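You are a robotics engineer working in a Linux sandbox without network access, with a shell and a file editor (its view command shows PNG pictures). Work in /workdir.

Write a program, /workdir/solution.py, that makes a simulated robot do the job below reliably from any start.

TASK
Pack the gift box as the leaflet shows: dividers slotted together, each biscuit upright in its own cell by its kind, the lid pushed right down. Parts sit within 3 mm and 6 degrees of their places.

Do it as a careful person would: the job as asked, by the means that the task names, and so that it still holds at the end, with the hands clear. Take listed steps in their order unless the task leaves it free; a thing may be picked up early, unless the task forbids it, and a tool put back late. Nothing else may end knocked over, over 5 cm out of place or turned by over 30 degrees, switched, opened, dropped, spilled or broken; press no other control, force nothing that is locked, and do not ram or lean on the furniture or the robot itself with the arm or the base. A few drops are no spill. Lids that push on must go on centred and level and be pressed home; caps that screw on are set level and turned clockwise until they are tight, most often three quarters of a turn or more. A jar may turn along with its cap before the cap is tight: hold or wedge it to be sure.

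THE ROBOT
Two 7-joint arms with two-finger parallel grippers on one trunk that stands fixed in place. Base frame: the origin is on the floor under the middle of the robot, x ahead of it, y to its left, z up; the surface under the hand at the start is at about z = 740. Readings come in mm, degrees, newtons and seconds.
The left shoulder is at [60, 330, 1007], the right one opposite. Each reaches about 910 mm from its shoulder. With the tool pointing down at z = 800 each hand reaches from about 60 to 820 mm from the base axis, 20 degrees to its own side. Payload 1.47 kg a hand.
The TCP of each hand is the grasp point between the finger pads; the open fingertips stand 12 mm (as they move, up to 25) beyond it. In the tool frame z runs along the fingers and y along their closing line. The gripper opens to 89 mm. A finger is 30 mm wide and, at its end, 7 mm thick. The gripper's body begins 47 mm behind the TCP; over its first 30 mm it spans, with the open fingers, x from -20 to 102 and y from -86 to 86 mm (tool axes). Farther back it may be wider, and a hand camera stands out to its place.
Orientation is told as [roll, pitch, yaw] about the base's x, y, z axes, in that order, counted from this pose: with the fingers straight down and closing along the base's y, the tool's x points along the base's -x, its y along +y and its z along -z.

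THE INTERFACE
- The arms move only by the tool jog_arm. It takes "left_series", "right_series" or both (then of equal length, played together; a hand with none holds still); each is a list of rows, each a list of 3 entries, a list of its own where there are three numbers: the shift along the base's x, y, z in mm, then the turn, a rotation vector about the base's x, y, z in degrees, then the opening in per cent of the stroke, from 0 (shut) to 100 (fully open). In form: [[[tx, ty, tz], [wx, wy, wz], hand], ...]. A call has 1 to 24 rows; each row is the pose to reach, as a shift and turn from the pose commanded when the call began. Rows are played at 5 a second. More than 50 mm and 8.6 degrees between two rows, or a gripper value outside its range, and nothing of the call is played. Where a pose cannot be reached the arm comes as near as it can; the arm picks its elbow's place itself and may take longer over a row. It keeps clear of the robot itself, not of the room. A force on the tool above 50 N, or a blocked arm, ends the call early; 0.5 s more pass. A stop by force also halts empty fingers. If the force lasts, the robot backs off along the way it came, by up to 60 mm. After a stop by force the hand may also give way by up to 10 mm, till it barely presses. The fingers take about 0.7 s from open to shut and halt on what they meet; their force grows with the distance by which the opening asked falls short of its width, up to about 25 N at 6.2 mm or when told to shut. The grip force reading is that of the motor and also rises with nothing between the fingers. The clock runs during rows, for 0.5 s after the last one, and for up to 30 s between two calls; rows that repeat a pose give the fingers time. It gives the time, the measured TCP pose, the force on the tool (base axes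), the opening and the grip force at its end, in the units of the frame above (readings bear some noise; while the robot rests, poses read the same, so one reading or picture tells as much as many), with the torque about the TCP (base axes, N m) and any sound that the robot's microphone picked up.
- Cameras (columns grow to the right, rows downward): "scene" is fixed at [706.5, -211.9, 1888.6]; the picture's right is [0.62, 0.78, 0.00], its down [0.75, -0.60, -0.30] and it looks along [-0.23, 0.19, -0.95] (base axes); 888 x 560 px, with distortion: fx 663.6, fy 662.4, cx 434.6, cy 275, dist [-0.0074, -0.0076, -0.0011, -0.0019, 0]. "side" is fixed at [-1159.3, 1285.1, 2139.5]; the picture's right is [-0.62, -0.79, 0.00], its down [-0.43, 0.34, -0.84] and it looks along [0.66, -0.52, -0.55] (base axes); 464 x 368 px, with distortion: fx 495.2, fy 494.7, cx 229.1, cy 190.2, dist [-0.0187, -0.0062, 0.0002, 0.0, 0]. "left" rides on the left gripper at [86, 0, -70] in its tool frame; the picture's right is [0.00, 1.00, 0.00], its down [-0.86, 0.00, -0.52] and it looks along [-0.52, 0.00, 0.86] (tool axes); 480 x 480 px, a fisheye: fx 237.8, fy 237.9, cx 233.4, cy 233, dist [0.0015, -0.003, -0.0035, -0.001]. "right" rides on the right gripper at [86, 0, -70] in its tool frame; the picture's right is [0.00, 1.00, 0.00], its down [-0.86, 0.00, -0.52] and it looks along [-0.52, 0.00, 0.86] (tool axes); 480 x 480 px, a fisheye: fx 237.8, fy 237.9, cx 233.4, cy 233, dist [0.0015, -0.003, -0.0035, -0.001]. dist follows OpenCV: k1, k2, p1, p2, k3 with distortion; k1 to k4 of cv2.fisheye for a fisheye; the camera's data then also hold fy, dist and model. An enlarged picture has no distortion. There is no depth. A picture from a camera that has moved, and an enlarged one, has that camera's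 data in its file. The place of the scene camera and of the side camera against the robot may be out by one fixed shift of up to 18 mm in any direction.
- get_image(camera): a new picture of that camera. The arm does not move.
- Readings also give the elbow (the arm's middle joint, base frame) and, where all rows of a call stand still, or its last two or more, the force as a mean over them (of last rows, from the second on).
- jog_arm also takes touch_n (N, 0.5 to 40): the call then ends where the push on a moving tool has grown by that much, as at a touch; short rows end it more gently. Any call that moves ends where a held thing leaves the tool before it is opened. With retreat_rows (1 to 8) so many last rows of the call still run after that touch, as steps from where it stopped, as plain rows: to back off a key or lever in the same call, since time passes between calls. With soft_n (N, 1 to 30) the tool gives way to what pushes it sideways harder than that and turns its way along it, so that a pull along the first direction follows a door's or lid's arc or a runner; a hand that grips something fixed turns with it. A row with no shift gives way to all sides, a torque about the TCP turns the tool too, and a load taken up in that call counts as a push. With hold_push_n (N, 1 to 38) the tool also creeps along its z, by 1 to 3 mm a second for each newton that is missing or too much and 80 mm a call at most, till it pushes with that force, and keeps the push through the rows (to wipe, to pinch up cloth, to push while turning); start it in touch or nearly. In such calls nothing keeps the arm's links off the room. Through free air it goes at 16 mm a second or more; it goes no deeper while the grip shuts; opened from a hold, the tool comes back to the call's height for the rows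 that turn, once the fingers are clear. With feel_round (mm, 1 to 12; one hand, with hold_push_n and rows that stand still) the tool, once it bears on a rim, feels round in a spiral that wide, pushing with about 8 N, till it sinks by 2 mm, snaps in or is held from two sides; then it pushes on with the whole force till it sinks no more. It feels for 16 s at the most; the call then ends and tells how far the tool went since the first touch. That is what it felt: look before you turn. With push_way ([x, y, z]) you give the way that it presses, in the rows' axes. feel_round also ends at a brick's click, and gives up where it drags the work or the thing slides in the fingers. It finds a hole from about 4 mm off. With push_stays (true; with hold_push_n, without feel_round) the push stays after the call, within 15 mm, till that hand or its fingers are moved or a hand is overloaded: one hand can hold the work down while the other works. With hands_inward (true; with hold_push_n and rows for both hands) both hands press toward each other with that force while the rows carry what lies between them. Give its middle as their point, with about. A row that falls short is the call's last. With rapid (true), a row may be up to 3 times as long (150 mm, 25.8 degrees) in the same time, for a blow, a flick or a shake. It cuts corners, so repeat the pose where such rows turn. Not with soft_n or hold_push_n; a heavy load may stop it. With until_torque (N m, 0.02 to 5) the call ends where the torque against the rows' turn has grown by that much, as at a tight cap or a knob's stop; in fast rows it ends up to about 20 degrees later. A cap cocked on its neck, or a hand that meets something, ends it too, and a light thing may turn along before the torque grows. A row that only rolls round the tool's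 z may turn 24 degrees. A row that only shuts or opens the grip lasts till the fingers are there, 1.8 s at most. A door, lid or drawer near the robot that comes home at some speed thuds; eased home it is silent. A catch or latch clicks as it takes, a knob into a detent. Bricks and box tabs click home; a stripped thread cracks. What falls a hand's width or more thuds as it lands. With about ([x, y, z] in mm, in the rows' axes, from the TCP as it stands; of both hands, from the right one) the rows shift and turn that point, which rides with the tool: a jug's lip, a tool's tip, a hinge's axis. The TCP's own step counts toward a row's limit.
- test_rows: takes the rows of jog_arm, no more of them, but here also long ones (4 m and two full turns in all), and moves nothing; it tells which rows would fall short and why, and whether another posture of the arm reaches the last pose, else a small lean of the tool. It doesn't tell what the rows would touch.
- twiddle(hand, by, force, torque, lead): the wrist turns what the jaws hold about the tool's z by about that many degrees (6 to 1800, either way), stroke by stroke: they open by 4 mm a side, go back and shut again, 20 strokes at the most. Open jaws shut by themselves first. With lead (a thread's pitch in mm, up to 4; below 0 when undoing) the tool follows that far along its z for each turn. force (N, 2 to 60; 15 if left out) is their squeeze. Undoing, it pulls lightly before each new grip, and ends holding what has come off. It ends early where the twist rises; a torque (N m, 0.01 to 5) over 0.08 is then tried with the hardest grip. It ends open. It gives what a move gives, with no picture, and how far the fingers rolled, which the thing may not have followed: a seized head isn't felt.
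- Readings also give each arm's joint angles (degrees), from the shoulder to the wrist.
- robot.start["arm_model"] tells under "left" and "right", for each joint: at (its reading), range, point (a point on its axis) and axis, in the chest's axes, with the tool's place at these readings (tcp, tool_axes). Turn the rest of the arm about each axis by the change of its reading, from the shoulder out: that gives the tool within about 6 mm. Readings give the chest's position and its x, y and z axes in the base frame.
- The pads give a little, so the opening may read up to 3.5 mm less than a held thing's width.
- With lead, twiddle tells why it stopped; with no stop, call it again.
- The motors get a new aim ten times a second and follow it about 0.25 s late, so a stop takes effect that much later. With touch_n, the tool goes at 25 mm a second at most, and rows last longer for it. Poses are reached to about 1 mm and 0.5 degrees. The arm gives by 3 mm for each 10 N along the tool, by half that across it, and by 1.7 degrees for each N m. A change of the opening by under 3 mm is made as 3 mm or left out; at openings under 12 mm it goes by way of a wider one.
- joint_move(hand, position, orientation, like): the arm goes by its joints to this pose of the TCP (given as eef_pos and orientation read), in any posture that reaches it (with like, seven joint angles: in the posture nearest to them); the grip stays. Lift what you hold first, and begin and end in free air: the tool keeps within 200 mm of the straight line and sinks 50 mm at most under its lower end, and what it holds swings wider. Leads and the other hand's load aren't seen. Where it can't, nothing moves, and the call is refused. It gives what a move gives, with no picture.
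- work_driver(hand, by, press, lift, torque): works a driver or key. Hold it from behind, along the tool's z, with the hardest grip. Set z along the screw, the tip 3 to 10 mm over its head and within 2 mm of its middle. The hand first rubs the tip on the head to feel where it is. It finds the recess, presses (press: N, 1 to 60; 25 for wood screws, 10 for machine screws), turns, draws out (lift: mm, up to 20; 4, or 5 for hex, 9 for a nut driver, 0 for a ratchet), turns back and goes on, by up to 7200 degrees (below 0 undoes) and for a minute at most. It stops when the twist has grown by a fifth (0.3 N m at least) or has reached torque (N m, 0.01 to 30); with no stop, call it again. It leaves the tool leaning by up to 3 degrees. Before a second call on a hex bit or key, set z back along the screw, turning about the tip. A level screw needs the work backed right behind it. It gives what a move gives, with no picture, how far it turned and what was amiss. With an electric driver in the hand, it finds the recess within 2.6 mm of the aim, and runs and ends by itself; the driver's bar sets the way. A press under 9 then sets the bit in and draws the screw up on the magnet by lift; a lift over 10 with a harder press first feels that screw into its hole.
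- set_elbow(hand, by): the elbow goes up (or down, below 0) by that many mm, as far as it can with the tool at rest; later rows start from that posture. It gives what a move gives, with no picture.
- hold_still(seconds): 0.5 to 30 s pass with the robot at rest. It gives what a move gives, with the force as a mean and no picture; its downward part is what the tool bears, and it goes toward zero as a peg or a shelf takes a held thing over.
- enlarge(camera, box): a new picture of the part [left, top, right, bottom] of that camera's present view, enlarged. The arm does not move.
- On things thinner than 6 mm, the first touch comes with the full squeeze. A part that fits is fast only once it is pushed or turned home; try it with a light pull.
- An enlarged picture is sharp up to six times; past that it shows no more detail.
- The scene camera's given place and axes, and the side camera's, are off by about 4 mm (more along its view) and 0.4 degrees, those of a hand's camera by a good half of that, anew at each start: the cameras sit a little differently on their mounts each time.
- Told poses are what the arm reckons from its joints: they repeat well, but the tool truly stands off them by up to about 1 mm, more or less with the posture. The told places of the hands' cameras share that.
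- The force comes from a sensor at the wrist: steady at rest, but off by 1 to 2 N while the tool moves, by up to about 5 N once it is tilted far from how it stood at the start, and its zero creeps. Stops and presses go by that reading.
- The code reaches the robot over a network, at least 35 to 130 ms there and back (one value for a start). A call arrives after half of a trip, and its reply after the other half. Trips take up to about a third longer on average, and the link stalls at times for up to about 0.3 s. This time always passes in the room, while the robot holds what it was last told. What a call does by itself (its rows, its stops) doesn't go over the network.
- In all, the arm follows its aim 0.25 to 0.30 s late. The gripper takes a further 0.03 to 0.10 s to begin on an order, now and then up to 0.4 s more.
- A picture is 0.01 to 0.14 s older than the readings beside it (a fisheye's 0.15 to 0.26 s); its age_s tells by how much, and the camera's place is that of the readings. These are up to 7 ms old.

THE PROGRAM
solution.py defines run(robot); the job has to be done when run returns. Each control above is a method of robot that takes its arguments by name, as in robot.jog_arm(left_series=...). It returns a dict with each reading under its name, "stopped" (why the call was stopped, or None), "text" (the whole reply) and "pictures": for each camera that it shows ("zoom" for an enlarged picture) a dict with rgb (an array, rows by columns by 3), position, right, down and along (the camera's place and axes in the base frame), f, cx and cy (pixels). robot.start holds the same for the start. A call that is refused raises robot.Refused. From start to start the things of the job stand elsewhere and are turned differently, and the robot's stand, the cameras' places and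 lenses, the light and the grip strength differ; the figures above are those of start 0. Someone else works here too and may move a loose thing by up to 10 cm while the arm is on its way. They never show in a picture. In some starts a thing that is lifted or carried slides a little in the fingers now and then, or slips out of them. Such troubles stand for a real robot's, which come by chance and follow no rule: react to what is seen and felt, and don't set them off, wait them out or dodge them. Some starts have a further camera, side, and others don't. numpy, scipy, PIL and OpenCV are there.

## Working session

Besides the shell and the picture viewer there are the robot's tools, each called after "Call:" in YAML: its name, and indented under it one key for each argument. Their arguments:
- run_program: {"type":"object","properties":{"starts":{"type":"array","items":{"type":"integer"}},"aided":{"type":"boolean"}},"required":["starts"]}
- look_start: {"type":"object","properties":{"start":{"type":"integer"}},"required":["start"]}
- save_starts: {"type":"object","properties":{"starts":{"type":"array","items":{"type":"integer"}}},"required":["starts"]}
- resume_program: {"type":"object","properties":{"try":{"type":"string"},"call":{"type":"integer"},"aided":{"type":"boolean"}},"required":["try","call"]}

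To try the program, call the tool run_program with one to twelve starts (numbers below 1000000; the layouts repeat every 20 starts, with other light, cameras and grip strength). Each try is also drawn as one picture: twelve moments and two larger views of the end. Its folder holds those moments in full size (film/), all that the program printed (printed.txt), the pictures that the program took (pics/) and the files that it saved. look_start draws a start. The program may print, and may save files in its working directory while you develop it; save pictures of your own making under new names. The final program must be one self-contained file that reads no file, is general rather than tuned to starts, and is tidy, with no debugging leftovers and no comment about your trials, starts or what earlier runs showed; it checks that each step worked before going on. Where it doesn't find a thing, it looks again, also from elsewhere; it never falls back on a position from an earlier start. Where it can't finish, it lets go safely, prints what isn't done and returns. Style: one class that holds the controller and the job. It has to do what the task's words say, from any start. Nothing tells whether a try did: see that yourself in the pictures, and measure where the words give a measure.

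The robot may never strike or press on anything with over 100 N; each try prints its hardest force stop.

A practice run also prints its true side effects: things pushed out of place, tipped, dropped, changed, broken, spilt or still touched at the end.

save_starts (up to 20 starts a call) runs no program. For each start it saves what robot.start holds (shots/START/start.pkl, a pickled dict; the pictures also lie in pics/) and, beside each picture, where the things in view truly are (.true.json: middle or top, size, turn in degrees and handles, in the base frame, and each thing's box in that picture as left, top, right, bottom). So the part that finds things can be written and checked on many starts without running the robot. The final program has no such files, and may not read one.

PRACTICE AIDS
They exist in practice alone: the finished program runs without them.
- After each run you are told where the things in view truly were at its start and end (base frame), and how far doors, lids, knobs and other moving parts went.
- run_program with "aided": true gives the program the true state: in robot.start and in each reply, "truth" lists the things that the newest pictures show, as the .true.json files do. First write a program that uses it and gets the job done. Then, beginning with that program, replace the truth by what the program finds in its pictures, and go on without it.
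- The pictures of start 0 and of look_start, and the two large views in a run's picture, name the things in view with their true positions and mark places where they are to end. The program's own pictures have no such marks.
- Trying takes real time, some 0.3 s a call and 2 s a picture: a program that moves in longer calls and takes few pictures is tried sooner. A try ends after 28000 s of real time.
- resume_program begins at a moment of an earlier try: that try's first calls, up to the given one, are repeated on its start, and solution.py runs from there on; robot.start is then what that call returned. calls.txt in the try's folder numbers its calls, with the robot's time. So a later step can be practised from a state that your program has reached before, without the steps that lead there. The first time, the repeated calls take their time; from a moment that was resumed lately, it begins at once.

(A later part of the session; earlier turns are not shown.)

Call:
run_program:
  starts: [312,313,314,315,316,317,318,319,328,321,329,330]

```text
start 312: the program ran to its end; ended at 869 s after 607 calls; force stops 0; side effects: press vanilla tipped; press chocolate tipped; press vanilla was pushed out of place; press chocolate was pushed out of place; picture: runs/033_start312/film.png
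truly, at the start (base frame, mm): gift box middle [485.0, 6.0, 761.0], turned -7.0 degrees; long divider middle [290.0, -289.0, 762.0], turned -93.0 degrees; long divider middle [321.0, -291.0, 762.0], turned -93.0 degrees; short divider middle [352.0, -292.0, 762.0], turned -93.0 degrees; short divider middle [383.0, -294.0, 762.0], turned -93.0 degrees; short divider middle [414.0, -296.0, 762.0], turned -93.0 degrees; chocolate sandwich biscuit middle [281.0, 377.0, 761.0], turned 100.0 degrees; vanilla sandwich biscuit middle [348.0, 314.0, 766.0], turned 83.0 degrees; pistachio sandwich biscuit middle [337.0, 179.0, 766.0], turned -44.0 degrees; chocolate sandwich biscuit middle [421.0, 381.0, 766.0], turned 111.0 degrees; vanilla sandwich biscuit middle [427.0, 290.0, 766.0], turned -178.0 degrees; pistachio sandwich biscuit middle [430.0, 164.0, 766.0], turned -80.0 degrees; pistachio sandwich biscuit middle [503.0, 205.0, 766.0], turned -132.0 degrees; vanilla sandwich biscuit middle [503.0, 290.0, 766.0], turned -109.0 degrees; chocolate sandwich biscuit middle [503.0, 375.0, 766.0], turned -86.0 degrees; pistachio sandwich biscuit middle [579.0, 205.0, 766.0], turned -63.0 degrees
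truly, at the end (base frame, mm): gift box middle [486.0, 4.0, 761.0], turned -6.0 degrees; long divider middle [490.0, 30.0, 756.0], turned -6.0 degrees; long divider middle [483.0, -22.0, 756.0], turned -6.0 degrees; short divider middle [538.0, -2.0, 756.0], turned -97.0 degrees; short divider middle [435.0, 10.0, 756.0], turned -97.0 degrees; short divider middle [486.0, 4.0, 756.0], turned -97.0 degrees; chocolate sandwich biscuit middle [569.0, 48.0, 760.0], turned 153.0 degrees; vanilla sandwich biscuit middle [454.0, -45.0, 760.0], turned 73.0 degrees; pistachio sandwich biscuit middle [512.0, 1.0, 760.0], turned -20.0 degrees; chocolate sandwich biscuit middle [414.0, 63.0, 760.0], turned 99.0 degrees; vanilla sandwich biscuit middle [563.0, -5.0, 760.0], turned 88.0 degrees; pistachio sandwich biscuit middle [465.0, 59.0, 760.0], turned -67.0 degrees; pistachio sandwich biscuit middle [506.0, -50.0, 760.0], turned -130.0 degrees; vanilla sandwich biscuit middle [409.0, 13.0, 760.0], turned 157.0 degrees; chocolate sandwich biscuit middle [403.0, -38.0, 760.0], turned -137.0 degrees; pistachio sandwich biscuit middle [460.0, 7.0, 760.0], turned -61.0 degrees

start 313: the program ran to its end; ended at 715 s after 493 calls; force stops 0; side effects: none; picture: runs/033_start313/film.png
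truly, at the start (base frame, mm): gift box middle [423.0, 53.0, 761.0], turned 168.0 degrees; long divider middle [255.0, -260.0, 762.0], turned -91.0 degrees; long divider middle [286.0, -261.0, 762.0], turned -91.0 degrees; short divider middle [317.0, -261.0, 762.0], turned -91.0 degrees; short divider middle [348.0, -262.0, 762.0], turned -91.0 degrees; short divider middle [379.0, -263.0, 762.0], turned -91.0 degrees; chocolate sandwich biscuit middle [288.0, 407.0, 766.0], turned 89.0 degrees; vanilla sandwich biscuit middle [287.0, 322.0, 766.0], turned 112.0 degrees; pistachio sandwich biscuit middle [263.0, 230.0, 766.0], turned -109.0 degrees; chocolate sandwich biscuit middle [367.0, 427.0, 766.0], turned -129.0 degrees; vanilla sandwich biscuit middle [372.0, 359.0, 766.0], turned 15.0 degrees; pistachio sandwich biscuit middle [362.0, 236.0, 766.0], turned -156.0 degrees; pistachio sandwich biscuit middle [443.0, 224.0, 766.0], turned -49.0 degrees; vanilla sandwich biscuit middle [439.0, 321.0, 766.0], turned -110.0 degrees; chocolate sandwich biscuit middle [440.0, 406.0, 766.0], turned -87.0 degrees; pistachio sandwich biscuit middle [549.0, 213.0, 766.0], turned 91.0 degrees
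truly, at the end (base frame, mm): gift box middle [425.0, 52.0, 761.0], turned 168.0 degrees; long divider middle [430.0, 77.0, 756.0], turned -12.0 degrees; long divider middle [420.0, 26.0, 756.0], turned -12.0 degrees; short divider middle [476.0, 42.0, 756.0], turned -102.0 degrees; short divider middle [374.0, 62.0, 756.0], turned -102.0 degrees; short divider middle [426.0, 52.0, 756.0], turned -102.0 degrees; chocolate sandwich biscuit middle [511.0, 87.0, 760.0], turned 47.0 degrees; vanilla sandwich biscuit middle [461.0, 99.0, 760.0], turned 97.0 degrees; pistachio sandwich biscuit middle [451.0, 47.0, 760.0], turned -102.0 degrees; chocolate sandwich biscuit middle [491.0, -14.0, 760.0], turned -162.0 degrees; vanilla sandwich biscuit middle [389.0, 7.0, 760.0], turned -6.0 degrees; pistachio sandwich biscuit middle [399.0, 57.0, 760.0], turned -146.0 degrees; pistachio sandwich biscuit middle [439.0, -4.0, 760.0], turned -55.0 degrees; vanilla sandwich biscuit middle [349.0, 67.0, 760.0], turned 152.0 degrees; chocolate sandwich biscuit middle [338.0, 17.0, 760.0], turned -128.0 degrees; pistachio sandwich biscuit middle [410.0, 109.0, 760.0], turned 92.0 degrees

start 314: the program ran to its end; ended at 836 s after 587 calls; force stops 0; side effects: none; picture: runs/033_start314/film.png
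truly, at the start (base frame, mm): gift box middle [553.0, 107.0, 761.0], turned -86.0 degrees; long divider middle [344.0, -215.0, 762.0], turned -87.0 degrees; long divider middle [375.0, -213.0, 762.0], turned -87.0 degrees; short divider middle [406.0, -212.0, 762.0], turned -87.0 degrees; short divider middle [437.0, -210.0, 762.0], turned -87.0 degrees; short divider middle [468.0, -208.0, 762.0], turned -87.0 degrees; chocolate sandwich biscuit middle [377.0, 500.0, 766.0], turned -83.0 degrees; vanilla sandwich biscuit middle [356.0, 411.0, 766.0], turned -17.0 degrees; pistachio sandwich biscuit middle [374.0, 237.0, 762.0], turned 10.0 degrees; chocolate sandwich biscuit middle [446.0, 514.0, 766.0], turned 83.0 degrees; vanilla sandwich biscuit middle [451.0, 376.0, 766.0], turned 103.0 degrees; pistachio sandwich biscuit middle [466.0, 262.0, 766.0], turned -22.0 degrees; pistachio sandwich biscuit middle [537.0, 307.0, 766.0], turned -130.0 degrees; vanilla sandwich biscuit middle [535.0, 392.0, 766.0], turned -107.0 degrees; chocolate sandwich biscuit middle [533.0, 477.0, 766.0], turned -84.0 degrees; pistachio sandwich biscuit middle [640.0, 289.0, 766.0], turned 164.0 degrees
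truly, at the end (base frame, mm): gift box middle [550.0, 108.0, 761.0], turned -86.0 degrees; long divider middle [576.0, 110.0, 756.0], turned -87.0 degrees; long divider middle [524.0, 107.0, 756.0], turned -86.0 degrees; short divider middle [550.0, 109.0, 756.0], turned 4.0 degrees; short divider middle [554.0, 56.0, 756.0], turned -177.0 degrees; short divider middle [547.0, 161.0, 756.0], turned 3.0 degrees; chocolate sandwich biscuit middle [597.0, 189.0, 760.0], turned -122.0 degrees; vanilla sandwich biscuit middle [498.0, 130.0, 760.0], turned 51.0 degrees; pistachio sandwich biscuit middle [552.0, 83.0, 760.0], turned 75.0 degrees; chocolate sandwich biscuit middle [505.0, 28.0, 760.0], turned 51.0 degrees; vanilla sandwich biscuit middle [546.0, 186.0, 760.0], turned 97.0 degrees; pistachio sandwich biscuit middle [501.0, 79.0, 760.0], turned -103.0 degrees; pistachio sandwich biscuit middle [602.0, 138.0, 760.0], turned -43.0 degrees; vanilla sandwich biscuit middle [555.0, 30.0, 760.0], turned -113.0 degrees; chocolate sandwich biscuit middle [493.0, 183.0, 760.0], turned -124.0 degrees; pistachio sandwich biscuit middle [550.0, 135.0, 760.0], turned 169.0 degrees

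start 315: the program ran to its end; ended at 557 s after 351 calls; force stops 0; side effects: none; picture: runs/033_start315/film.png
truly, at the start (base frame, mm): gift box middle [537.0, -21.0, 761.0], turned -110.0 degrees; long divider middle [290.0, -335.0, 762.0], turned -85.0 degrees; long divider middle [321.0, -332.0, 762.0], turned -85.0 degrees; short divider middle [352.0, -329.0, 762.0], turned -85.0 degrees; short divider middle [383.0, -327.0, 762.0], turned -85.0 degrees; short divider middle [414.0, -324.0, 762.0], turned -85.0 degrees; chocolate sandwich biscuit middle [304.0, 401.0, 766.0], turned -111.0 degrees; vanilla sandwich biscuit middle [319.0, 255.0, 766.0], turned -26.0 degrees; pistachio sandwich biscuit middle [298.0, 137.0, 761.0], turned -19.0 degrees; chocolate sandwich biscuit middle [413.0, 373.0, 766.0], turned 157.0 degrees; vanilla sandwich biscuit middle [410.0, 288.0, 766.0], turned -180.0 degrees; pistachio sandwich biscuit middle [381.0, 164.0, 766.0], turned -50.0 degrees; pistachio sandwich biscuit middle [467.0, 195.0, 766.0], turned -113.0 degrees; vanilla sandwich biscuit middle [486.0, 286.0, 766.0], turned -111.0 degrees; chocolate sandwich biscuit middle [488.0, 484.0, 756.0], turned -165.0 degrees; pistachio sandwich biscuit middle [588.0, 179.0, 766.0], turned 40.0 degrees
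truly, at the end (base frame, mm): gift box middle [536.0, -20.0, 761.0], turned -110.0 degrees; long divider middle [512.0, -11.0, 756.0], turned -110.0 degrees; long divider middle [561.0, -29.0, 756.0], turned -110.0 degrees; short divider middle [519.0, -69.0, 756.0], turned -20.0 degrees; short divider middle [554.0, 29.0, 756.0], turned -20.0 degrees; short divider middle [536.0, -20.0, 756.0], turned -20.0 degrees; chocolate sandwich biscuit middle [460.0, -75.0, 760.0], turned -151.0 degrees; vanilla sandwich biscuit middle [319.0, 255.0, 766.0], turned -26.0 degrees; pistachio sandwich biscuit middle [298.0, 137.0, 761.0], turned -18.0 degrees; chocolate sandwich biscuit middle [513.0, 72.0, 760.0], turned 125.0 degrees; vanilla sandwich biscuit middle [410.0, 288.0, 766.0], turned -180.0 degrees; pistachio sandwich biscuit middle [381.0, 164.0, 766.0], turned -50.0 degrees; pistachio sandwich biscuit middle [467.0, 195.0, 766.0], turned -113.0 degrees; vanilla sandwich biscuit middle [486.0, 286.0, 766.0], turned -111.0 degrees; chocolate sandwich biscuit middle [567.0, -114.0, 764.0], turned 70.0 degrees; pistachio sandwich biscuit middle [588.0, 179.0, 766.0], turned 40.0 degrees
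Not done: biscuits, lid (a biscuit has fallen into the box and does not come out).

start 316: the program ran to its end; ended at 829 s after 588 calls; force stops 0; side effects: none; picture: runs/033_start316/film.png
truly, at the start (base frame, mm): gift box middle [538.0, 49.0, 761.0], turned 163.0 degrees; long divider middle [355.0, -240.0, 762.0], turned -90.0 degrees; long divider middle [386.0, -240.0, 762.0], turned -90.0 degrees; short divider middle [417.0, -240.0, 762.0], turned -90.0 degrees; short divider middle [448.0, -240.0, 762.0], turned -90.0 degrees; short divider middle [479.0, -240.0, 762.0], turned -90.0 degrees; chocolate sandwich biscuit middle [373.0, 479.0, 766.0], turned -87.0 degrees; vanilla sandwich biscuit middle [371.0, 303.0, 766.0], turned 156.0 degrees; pistachio sandwich biscuit middle [402.0, 213.0, 766.0], turned -119.0 degrees; chocolate sandwich biscuit middle [466.0, 445.0, 766.0], turned -31.0 degrees; vanilla sandwich biscuit middle [477.0, 340.0, 766.0], turned -178.0 degrees; pistachio sandwich biscuit middle [477.0, 255.0, 766.0], turned -155.0 degrees; pistachio sandwich biscuit middle [569.0, 222.0, 766.0], turned 124.0 degrees; vanilla sandwich biscuit middle [553.0, 340.0, 766.0], turned -109.0 degrees; chocolate sandwich biscuit middle [581.0, 460.0, 766.0], turned -32.0 degrees; pistachio sandwich biscuit middle [649.0, 219.0, 766.0], turned 99.0 degrees
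truly, at the end (base frame, mm): gift box middle [539.0, 46.0, 761.0], turned 163.0 degrees; long divider middle [547.0, 71.0, 756.0], turned -17.0 degrees; long divider middle [531.0, 22.0, 756.0], turned -17.0 degrees; short divider middle [539.0, 47.0, 756.0], turned -107.0 degrees; short divider middle [490.0, 62.0, 756.0], turned -107.0 degrees; short divider middle [588.0, 31.0, 756.0], turned -107.0 degrees; chocolate sandwich biscuit middle [597.0, -26.0, 760.0], turned -131.0 degrees; vanilla sandwich biscuit middle [613.0, 23.0, 760.0], turned -131.0 degrees; pistachio sandwich biscuit middle [514.0, 54.0, 760.0], turned -125.0 degrees; chocolate sandwich biscuit middle [449.0, 20.0, 760.0], turned -68.0 degrees; vanilla sandwich biscuit middle [463.0, 70.0, 760.0], turned -104.0 degrees; pistachio sandwich biscuit middle [548.0, -11.0, 760.0], turned -163.0 degrees; pistachio sandwich biscuit middle [528.0, 104.0, 760.0], turned 120.0 degrees; vanilla sandwich biscuit middle [498.0, 5.0, 760.0], turned -123.0 degrees; chocolate sandwich biscuit middle [479.0, 119.0, 760.0], turned -65.0 degrees; pistachio sandwich biscuit middle [564.0, 38.0, 760.0], turned 145.0 degrees

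start 317: the program ran to its end; ended at 793 s after 549 calls; force stops 0; side effects: none; picture: runs/033_start317/film.png
truly, at the start (base frame, mm): gift box middle [485.0, -59.0, 761.0], turned -168.0 degrees; long divider middle [297.0, -358.0, 762.0], turned -85.0 degrees; long divider middle [328.0, -356.0, 762.0], turned -85.0 degrees; short divider middle [359.0, -353.0, 762.0], turned -85.0 degrees; short divider middle [390.0, -351.0, 762.0], turned -85.0 degrees; short divider middle [421.0, -348.0, 762.0], turned -85.0 degrees; chocolate sandwich biscuit middle [351.0, 320.0, 766.0], turned 89.0 degrees; vanilla sandwich biscuit middle [349.0, 235.0, 766.0], turned 112.0 degrees; pistachio sandwich biscuit middle [352.0, 83.0, 762.0], turned -14.0 degrees; chocolate sandwich biscuit middle [401.0, 386.0, 762.0], turned -107.0 degrees; vanilla sandwich biscuit middle [425.0, 233.0, 766.0], turned -179.0 degrees; pistachio sandwich biscuit middle [424.0, 148.0, 766.0], turned -156.0 degrees; pistachio sandwich biscuit middle [504.0, 109.0, 766.0], turned 44.0 degrees; vanilla sandwich biscuit middle [498.0, 277.0, 766.0], turned 22.0 degrees; chocolate sandwich biscuit middle [511.0, 363.0, 766.0], turned 102.0 degrees; pistachio sandwich biscuit middle [579.0, 105.0, 766.0], turned -36.0 degrees
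truly, at the end (base frame, mm): gift box middle [485.0, -60.0, 761.0], turned -168.0 degrees; long divider middle [491.0, -85.0, 756.0], turned -168.0 degrees; long divider middle [480.0, -34.0, 756.0], turned -168.0 degrees; short divider middle [435.0, -71.0, 756.0], turned -78.0 degrees; short divider middle [536.0, -49.0, 756.0], turned -78.0 degrees; short divider middle [486.0, -59.0, 756.0], turned -78.0 degrees; chocolate sandwich biscuit middle [398.0, -26.0, 760.0], turned 1.0 degrees; vanilla sandwich biscuit middle [499.0, -3.0, 760.0], turned 150.0 degrees; pistachio sandwich biscuit middle [460.0, -65.0, 760.0], turned -39.0 degrees; chocolate sandwich biscuit middle [420.0, -126.0, 760.0], turned 113.0 degrees; vanilla sandwich biscuit middle [562.0, -44.0, 760.0], turned 117.0 degrees; pistachio sandwich biscuit middle [449.0, -13.0, 760.0], turned -121.0 degrees; pistachio sandwich biscuit middle [520.0, -104.0, 760.0], turned 92.0 degrees; vanilla sandwich biscuit middle [409.0, -75.0, 760.0], turned -43.0 degrees; chocolate sandwich biscuit middle [550.0, 8.0, 760.0], turned 103.0 degrees; pistachio sandwich biscuit middle [510.0, -55.0, 760.0], turned -91.0 degrees

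start 318: the program ran to its end; ended at 737 s after 526 calls; force stops 0; side effects: none; picture: runs/033_start318/film.png
truly, at the start (base frame, mm): gift box middle [477.0, -34.0, 761.0], turned -92.0 degrees; long divider middle [347.0, -303.0, 762.0], turned -95.0 degrees; long divider middle [378.0, -306.0, 762.0], turned -95.0 degrees; short divider middle [409.0, -308.0, 762.0], turned -95.0 degrees; short divider middle [439.0, -311.0, 762.0], turned -95.0 degrees; short divider middle [470.0, -313.0, 762.0], turned -95.0 degrees; chocolate sandwich biscuit middle [379.0, 419.0, 766.0], turned 135.0 degrees; vanilla sandwich biscuit middle [386.0, 304.0, 766.0], turned 14.0 degrees; pistachio sandwich biscuit middle [366.0, 152.0, 766.0], turned 40.0 degrees; chocolate sandwich biscuit middle [455.0, 349.0, 766.0], turned 16.0 degrees; vanilla sandwich biscuit middle [464.0, 288.0, 766.0], turned -180.0 degrees; pistachio sandwich biscuit middle [461.0, 203.0, 766.0], turned -157.0 degrees; pistachio sandwich biscuit middle [537.0, 200.0, 766.0], turned -134.0 degrees; vanilla sandwich biscuit middle [540.0, 285.0, 766.0], turned -111.0 degrees; chocolate sandwich biscuit middle [527.0, 404.0, 766.0], turned 4.0 degrees; pistachio sandwich biscuit middle [613.0, 198.0, 766.0], turned -65.0 degrees
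truly, at the end (base frame, mm): gift box middle [479.0, -34.0, 761.0], turned -92.0 degrees; long divider middle [505.0, -35.0, 756.0], turned -92.0 degrees; long divider middle [453.0, -33.0, 756.0], turned -92.0 degrees; short divider middle [481.0, 18.0, 756.0], turned -2.0 degrees; short divider middle [479.0, -33.0, 756.0], turned -2.0 degrees; short divider middle [477.0, -85.0, 756.0], turned -2.0 degrees; chocolate sandwich biscuit middle [527.0, -115.0, 760.0], turned 110.0 degrees; vanilla sandwich biscuit middle [427.0, -6.0, 760.0], turned -75.0 degrees; pistachio sandwich biscuit middle [480.0, -8.0, 760.0], turned 70.0 degrees; chocolate sandwich biscuit middle [429.0, 46.0, 760.0], turned 11.0 degrees; vanilla sandwich biscuit middle [481.0, 44.0, 760.0], turned 177.0 degrees; pistachio sandwich biscuit middle [426.0, -58.0, 760.0], turned 122.0 degrees; pistachio sandwich biscuit middle [531.0, -11.0, 760.0], turned 142.0 degrees; vanilla sandwich biscuit middle [475.0, -112.0, 760.0], turned -110.0 degrees; chocolate sandwich biscuit middle [533.0, 42.0, 760.0], turned -13.0 degrees; pistachio sandwich biscuit middle [478.0, -61.0, 760.0], turned -69.0 degrees

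start 319: the program ran to its end; ended at 806 s after 580 calls; force stops 0; side effects: none; picture: runs/033_start319/film.png
truly, at the start (base frame, mm): gift box middle [506.0, 103.0, 761.0], turned -167.0 degrees; long divider middle [299.0, -240.0, 762.0], turned -89.0 degrees; long divider middle [330.0, -239.0, 762.0], turned -89.0 degrees; short divider middle [361.0, -239.0, 762.0], turned -89.0 degrees; short divider middle [392.0, -238.0, 762.0], turned -89.0 degrees; short divider middle [423.0, -238.0, 762.0], turned -89.0 degrees; chocolate sandwich biscuit middle [318.0, 482.0, 766.0], turned 58.0 degrees; vanilla sandwich biscuit middle [351.0, 390.0, 766.0], turned 113.0 degrees; pistachio sandwich biscuit middle [347.0, 237.0, 762.0], turned 173.0 degrees; chocolate sandwich biscuit middle [418.0, 520.0, 766.0], turned 173.0 degrees; vanilla sandwich biscuit middle [427.0, 390.0, 766.0], turned -178.0 degrees; pistachio sandwich biscuit middle [415.0, 290.0, 766.0], turned -18.0 degrees; pistachio sandwich biscuit middle [503.0, 305.0, 766.0], turned -132.0 degrees; vanilla sandwich biscuit middle [503.0, 390.0, 766.0], turned -109.0 degrees; chocolate sandwich biscuit middle [503.0, 475.0, 766.0], turned -86.0 degrees; pistachio sandwich biscuit middle [595.0, 289.0, 766.0], turned 69.0 degrees
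truly, at the end (base frame, mm): gift box middle [508.0, 102.0, 761.0], turned -167.0 degrees; long divider middle [513.0, 77.0, 756.0], turned 13.0 degrees; long divider middle [502.0, 128.0, 756.0], turned 13.0 degrees; short divider middle [457.0, 91.0, 756.0], turned -78.0 degrees; short divider middle [558.0, 114.0, 756.0], turned -78.0 degrees; short divider middle [508.0, 103.0, 756.0], turned -78.0 degrees; chocolate sandwich biscuit middle [420.0, 136.0, 760.0], turned 24.0 degrees; vanilla sandwich biscuit middle [521.0, 159.0, 760.0], turned 106.0 degrees; pistachio sandwich biscuit middle [483.0, 96.0, 760.0], turned -135.0 degrees; chocolate sandwich biscuit middle [596.0, 69.0, 760.0], turned 152.0 degrees; vanilla sandwich biscuit middle [432.0, 85.0, 760.0], turned 92.0 degrees; pistachio sandwich biscuit middle [545.0, 56.0, 760.0], turned 1.0 degrees; pistachio sandwich biscuit middle [472.0, 148.0, 760.0], turned -124.0 degrees; vanilla sandwich biscuit middle [584.0, 120.0, 760.0], turned 163.0 degrees; chocolate sandwich biscuit middle [573.0, 170.0, 760.0], turned -90.0 degrees; pistachio sandwich biscuit middle [534.0, 109.0, 760.0], turned 56.0 degrees

start 328: the program ran to its end; ended at 794 s after 585 calls; force stops 0; side effects: none; picture: runs/033_start328/film.png
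truly, at the start (base frame, mm): gift box middle [430.0, 90.0, 761.0], turned -91.0 degrees; long divider middle [245.0, -223.0, 762.0], turned -92.0 degrees; long divider middle [276.0, -224.0, 762.0], turned -92.0 degrees; short divider middle [307.0, -226.0, 762.0], turned -92.0 degrees; short divider middle [338.0, -227.0, 762.0], turned -92.0 degrees; short divider middle [369.0, -228.0, 762.0], turned -92.0 degrees; chocolate sandwich biscuit middle [291.0, 512.0, 766.0], turned 67.0 degrees; vanilla sandwich biscuit middle [300.0, 404.0, 766.0], turned -25.0 degrees; pistachio sandwich biscuit middle [279.0, 272.0, 766.0], turned 162.0 degrees; chocolate sandwich biscuit middle [373.0, 507.0, 766.0], turned 82.0 degrees; vanilla sandwich biscuit middle [377.0, 390.0, 766.0], turned -178.0 degrees; pistachio sandwich biscuit middle [378.0, 254.0, 766.0], turned 64.0 degrees; pistachio sandwich biscuit middle [446.0, 289.0, 766.0], turned 1.0 degrees; vanilla sandwich biscuit middle [453.0, 390.0, 766.0], turned -109.0 degrees; chocolate sandwich biscuit middle [467.0, 508.0, 766.0], turned -149.0 degrees; pistachio sandwich biscuit middle [529.0, 305.0, 766.0], turned -63.0 degrees
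truly, at the end (base frame, mm): gift box middle [430.0, 90.0, 761.0], turned -91.0 degrees; long divider middle [456.0, 89.0, 756.0], turned -92.0 degrees; long divider middle [404.0, 90.0, 756.0], turned -91.0 degrees; short divider middle [428.0, 37.0, 756.0], turned -1.0 degrees; short divider middle [431.0, 142.0, 756.0], turned -1.0 degrees; short divider middle [430.0, 89.0, 756.0], turned -2.0 degrees; chocolate sandwich biscuit middle [377.0, 14.0, 760.0], turned 10.0 degrees; vanilla sandwich biscuit middle [481.0, 63.0, 760.0], turned 35.0 degrees; pistachio sandwich biscuit middle [429.0, 65.0, 760.0], turned -179.0 degrees; chocolate sandwich biscuit middle [480.0, 12.0, 760.0], turned -15.0 degrees; vanilla sandwich biscuit middle [428.0, 12.0, 760.0], turned 165.0 degrees; pistachio sandwich biscuit middle [430.0, 116.0, 760.0], turned 77.0 degrees; pistachio sandwich biscuit middle [378.0, 66.0, 760.0], turned -91.0 degrees; vanilla sandwich biscuit middle [433.0, 168.0, 760.0], turned -120.0 degrees; chocolate sandwich biscuit middle [381.0, 169.0, 760.0], turned 180.0 degrees; pistachio sandwich biscuit middle [483.0, 114.0, 760.0], turned -157.0 degrees

start 321: the program ran to its end; ended at 767 s after 522 calls; force stops 0; side effects: none; picture: runs/033_start321/film.png
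truly, at the start (base frame, mm): gift box middle [475.0, 105.0, 761.0], turned -92.0 degrees; long divider middle [237.0, -217.0, 762.0], turned -88.0 degrees; long divider middle [268.0, -216.0, 762.0], turned -88.0 degrees; short divider middle [299.0, -215.0, 762.0], turned -88.0 degrees; short divider middle [330.0, -214.0, 762.0], turned -88.0 degrees; short divider middle [361.0, -213.0, 762.0], turned -88.0 degrees; chocolate sandwich biscuit middle [254.0, 506.0, 766.0], turned -38.0 degrees; vanilla sandwich biscuit middle [255.0, 404.0, 766.0], turned 59.0 degrees; pistachio sandwich biscuit middle [288.0, 300.0, 766.0], turned 138.0 degrees; chocolate sandwich biscuit middle [354.0, 508.0, 766.0], turned 61.0 degrees; vanilla sandwich biscuit middle [327.0, 377.0, 766.0], turned 125.0 degrees; pistachio sandwich biscuit middle [364.0, 302.0, 766.0], turned -153.0 degrees; pistachio sandwich biscuit middle [440.0, 305.0, 766.0], turned -130.0 degrees; vanilla sandwich biscuit middle [437.0, 390.0, 766.0], turned -107.0 degrees; chocolate sandwich biscuit middle [457.0, 496.0, 766.0], turned -67.0 degrees; pistachio sandwich biscuit middle [537.0, 283.0, 766.0], turned 117.0 degrees
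truly, at the end (base frame, mm): gift box middle [476.0, 105.0, 761.0], turned -93.0 degrees; long divider middle [502.0, 104.0, 756.0], turned -93.0 degrees; long divider middle [450.0, 106.0, 756.0], turned -93.0 degrees; short divider middle [474.0, 54.0, 756.0], turned -3.0 degrees; short divider middle [478.0, 157.0, 756.0], turned -3.0 degrees; short divider middle [476.0, 106.0, 756.0], turned -2.0 degrees; chocolate sandwich biscuit middle [525.0, 26.0, 760.0], turned -79.0 degrees; vanilla sandwich biscuit middle [425.0, 134.0, 760.0], turned -50.0 degrees; pistachio sandwich biscuit middle [474.0, 79.0, 760.0], turned 143.0 degrees; chocolate sandwich biscuit middle [421.0, 29.0, 760.0], turned -32.0 degrees; vanilla sandwich biscuit middle [472.0, 28.0, 760.0], turned 123.0 degrees; pistachio sandwich biscuit middle [478.0, 131.0, 760.0], turned -158.0 degrees; pistachio sandwich biscuit middle [423.0, 81.0, 760.0], turned 133.0 degrees; vanilla sandwich biscuit middle [479.0, 183.0, 760.0], turned -119.0 degrees; chocolate sandwich biscuit middle [531.0, 181.0, 760.0], turned -89.0 degrees; pistachio sandwich biscuit middle [529.0, 129.0, 760.0], turned -157.0 degrees

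start 329: the program ran to its end; ended at 1437 s after 805 calls; force stops 0; side effects: none; picture: runs/033_start329/film.png
truly, at the start (base frame, mm): gift box middle [572.0, 84.0, 761.0], turned -92.0 degrees; long divider middle [405.0, -190.0, 762.0], turned -90.0 degrees; long divider middle [436.0, -190.0, 762.0], turned -90.0 degrees; short divider middle [467.0, -190.0, 762.0], turned -90.0 degrees; short divider middle [498.0, -190.0, 762.0], turned -90.0 degrees; short divider middle [529.0, -190.0, 762.0], turned -90.0 degrees; chocolate sandwich biscuit middle [431.0, 482.0, 766.0], turned 100.0 degrees; vanilla sandwich biscuit middle [444.0, 395.0, 766.0], turned 111.0 degrees; pistachio sandwich biscuit middle [442.0, 243.0, 762.0], turned 8.0 degrees; chocolate sandwich biscuit middle [524.0, 477.0, 766.0], turned 157.0 degrees; vanilla sandwich biscuit middle [520.0, 392.0, 766.0], turned 180.0 degrees; pistachio sandwich biscuit middle [517.0, 307.0, 766.0], turned -157.0 degrees; pistachio sandwich biscuit middle [592.0, 277.0, 766.0], turned -73.0 degrees; vanilla sandwich biscuit middle [596.0, 389.0, 766.0], turned -111.0 degrees; chocolate sandwich biscuit middle [594.0, 515.0, 766.0], turned 158.0 degrees; pistachio sandwich biscuit middle [671.0, 253.0, 766.0], turned 70.0 degrees
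truly, at the end (base frame, mm): gift box middle [576.0, 85.0, 761.0], turned -92.0 degrees; long divider middle [601.0, 84.0, 756.0], turned -92.0 degrees; long divider middle [550.0, 86.0, 756.0], turned -92.0 degrees; short divider middle [576.0, 85.0, 756.0], turned -2.0 degrees; short divider middle [577.0, 136.0, 756.0], turned -2.0 degrees; short divider middle [574.0, 33.0, 756.0], turned -2.0 degrees; chocolate sandwich biscuit middle [629.0, 162.0, 760.0], turned 72.0 degrees; vanilla sandwich biscuit middle [573.0, 7.0, 760.0], turned 102.0 degrees; pistachio sandwich biscuit middle [574.0, 60.0, 760.0], turned 53.0 degrees; chocolate sandwich biscuit middle [526.0, 165.0, 760.0], turned 131.0 degrees; vanilla sandwich biscuit middle [577.0, 164.0, 760.0], turned 163.0 degrees; pistachio sandwich biscuit middle [523.0, 60.0, 760.0], turned -71.0 degrees; pistachio sandwich biscuit middle [628.0, 109.0, 760.0], turned 11.0 degrees; vanilla sandwich biscuit middle [524.0, 114.0, 760.0], turned -34.0 degrees; chocolate sandwich biscuit middle [625.0, 5.0, 760.0], turned 69.0 degrees; pistachio sandwich biscuit middle [577.0, 111.0, 760.0], turned 74.0 degrees

start 330: the program ran to its end; ended at 969 s after 650 calls; force stops 0; side effects: none; picture: runs/033_start330/film.png
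truly, at the start (base frame, mm): gift box middle [581.0, -1.0, 761.0], turned -91.0 degrees; long divider middle [400.0, -296.0, 762.0], turned -90.0 degrees; long divider middle [431.0, -296.0, 762.0], turned -90.0 degrees; short divider middle [462.0, -296.0, 762.0], turned -90.0 degrees; short divider middle [493.0, -296.0, 762.0], turned -90.0 degrees; short divider middle [524.0, -297.0, 762.0], turned -90.0 degrees; chocolate sandwich biscuit middle [451.0, 375.0, 766.0], turned 90.0 degrees; vanilla sandwich biscuit middle [451.0, 290.0, 766.0], turned 113.0 degrees; pistachio sandwich biscuit middle [429.0, 169.0, 766.0], turned -143.0 degrees; chocolate sandwich biscuit middle [537.0, 365.0, 766.0], turned 177.0 degrees; vanilla sandwich biscuit middle [530.0, 270.0, 766.0], turned -110.0 degrees; pistachio sandwich biscuit middle [525.0, 160.0, 766.0], turned 137.0 degrees; pistachio sandwich biscuit middle [597.0, 159.0, 766.0], turned 8.0 degrees; vanilla sandwich biscuit middle [603.0, 290.0, 766.0], turned -109.0 degrees; chocolate sandwich biscuit middle [597.0, 422.0, 766.0], turned 2.0 degrees; pistachio sandwich biscuit middle [705.0, 136.0, 761.0], turned 101.0 degrees
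truly, at the end (base frame, mm): gift box middle [584.0, -2.0, 761.0], turned -91.0 degrees; long divider middle [558.0, -1.0, 756.0], turned -91.0 degrees; long divider middle [610.0, -2.0, 756.0], turned -91.0 degrees; short divider middle [583.0, -53.0, 756.0], turned -2.0 degrees; short divider middle [585.0, 50.0, 756.0], turned -2.0 degrees; short divider middle [583.0, -2.0, 756.0], turned -2.0 degrees; chocolate sandwich biscuit middle [534.0, 77.0, 760.0], turned 88.0 degrees; vanilla sandwich biscuit middle [587.0, 76.0, 760.0], turned 123.0 degrees; pistachio sandwich biscuit middle [531.0, -26.0, 760.0], turned 144.0 degrees; chocolate sandwich biscuit middle [639.0, 75.0, 760.0], turned 173.0 degrees; vanilla sandwich biscuit middle [581.0, -80.0, 760.0], turned -93.0 degrees; pistachio sandwich biscuit middle [636.0, 22.0, 760.0], turned 85.0 degrees; pistachio sandwich biscuit middle [585.0, 24.0, 760.0], turned 25.0 degrees; vanilla sandwich biscuit middle [635.0, -28.0, 760.0], turned 164.0 degrees; chocolate sandwich biscuit middle [530.0, -78.0, 760.0], turned -15.0 degrees; pistachio sandwich biscuit middle [583.0, -27.0, 760.0], turned 88.0 degrees
```

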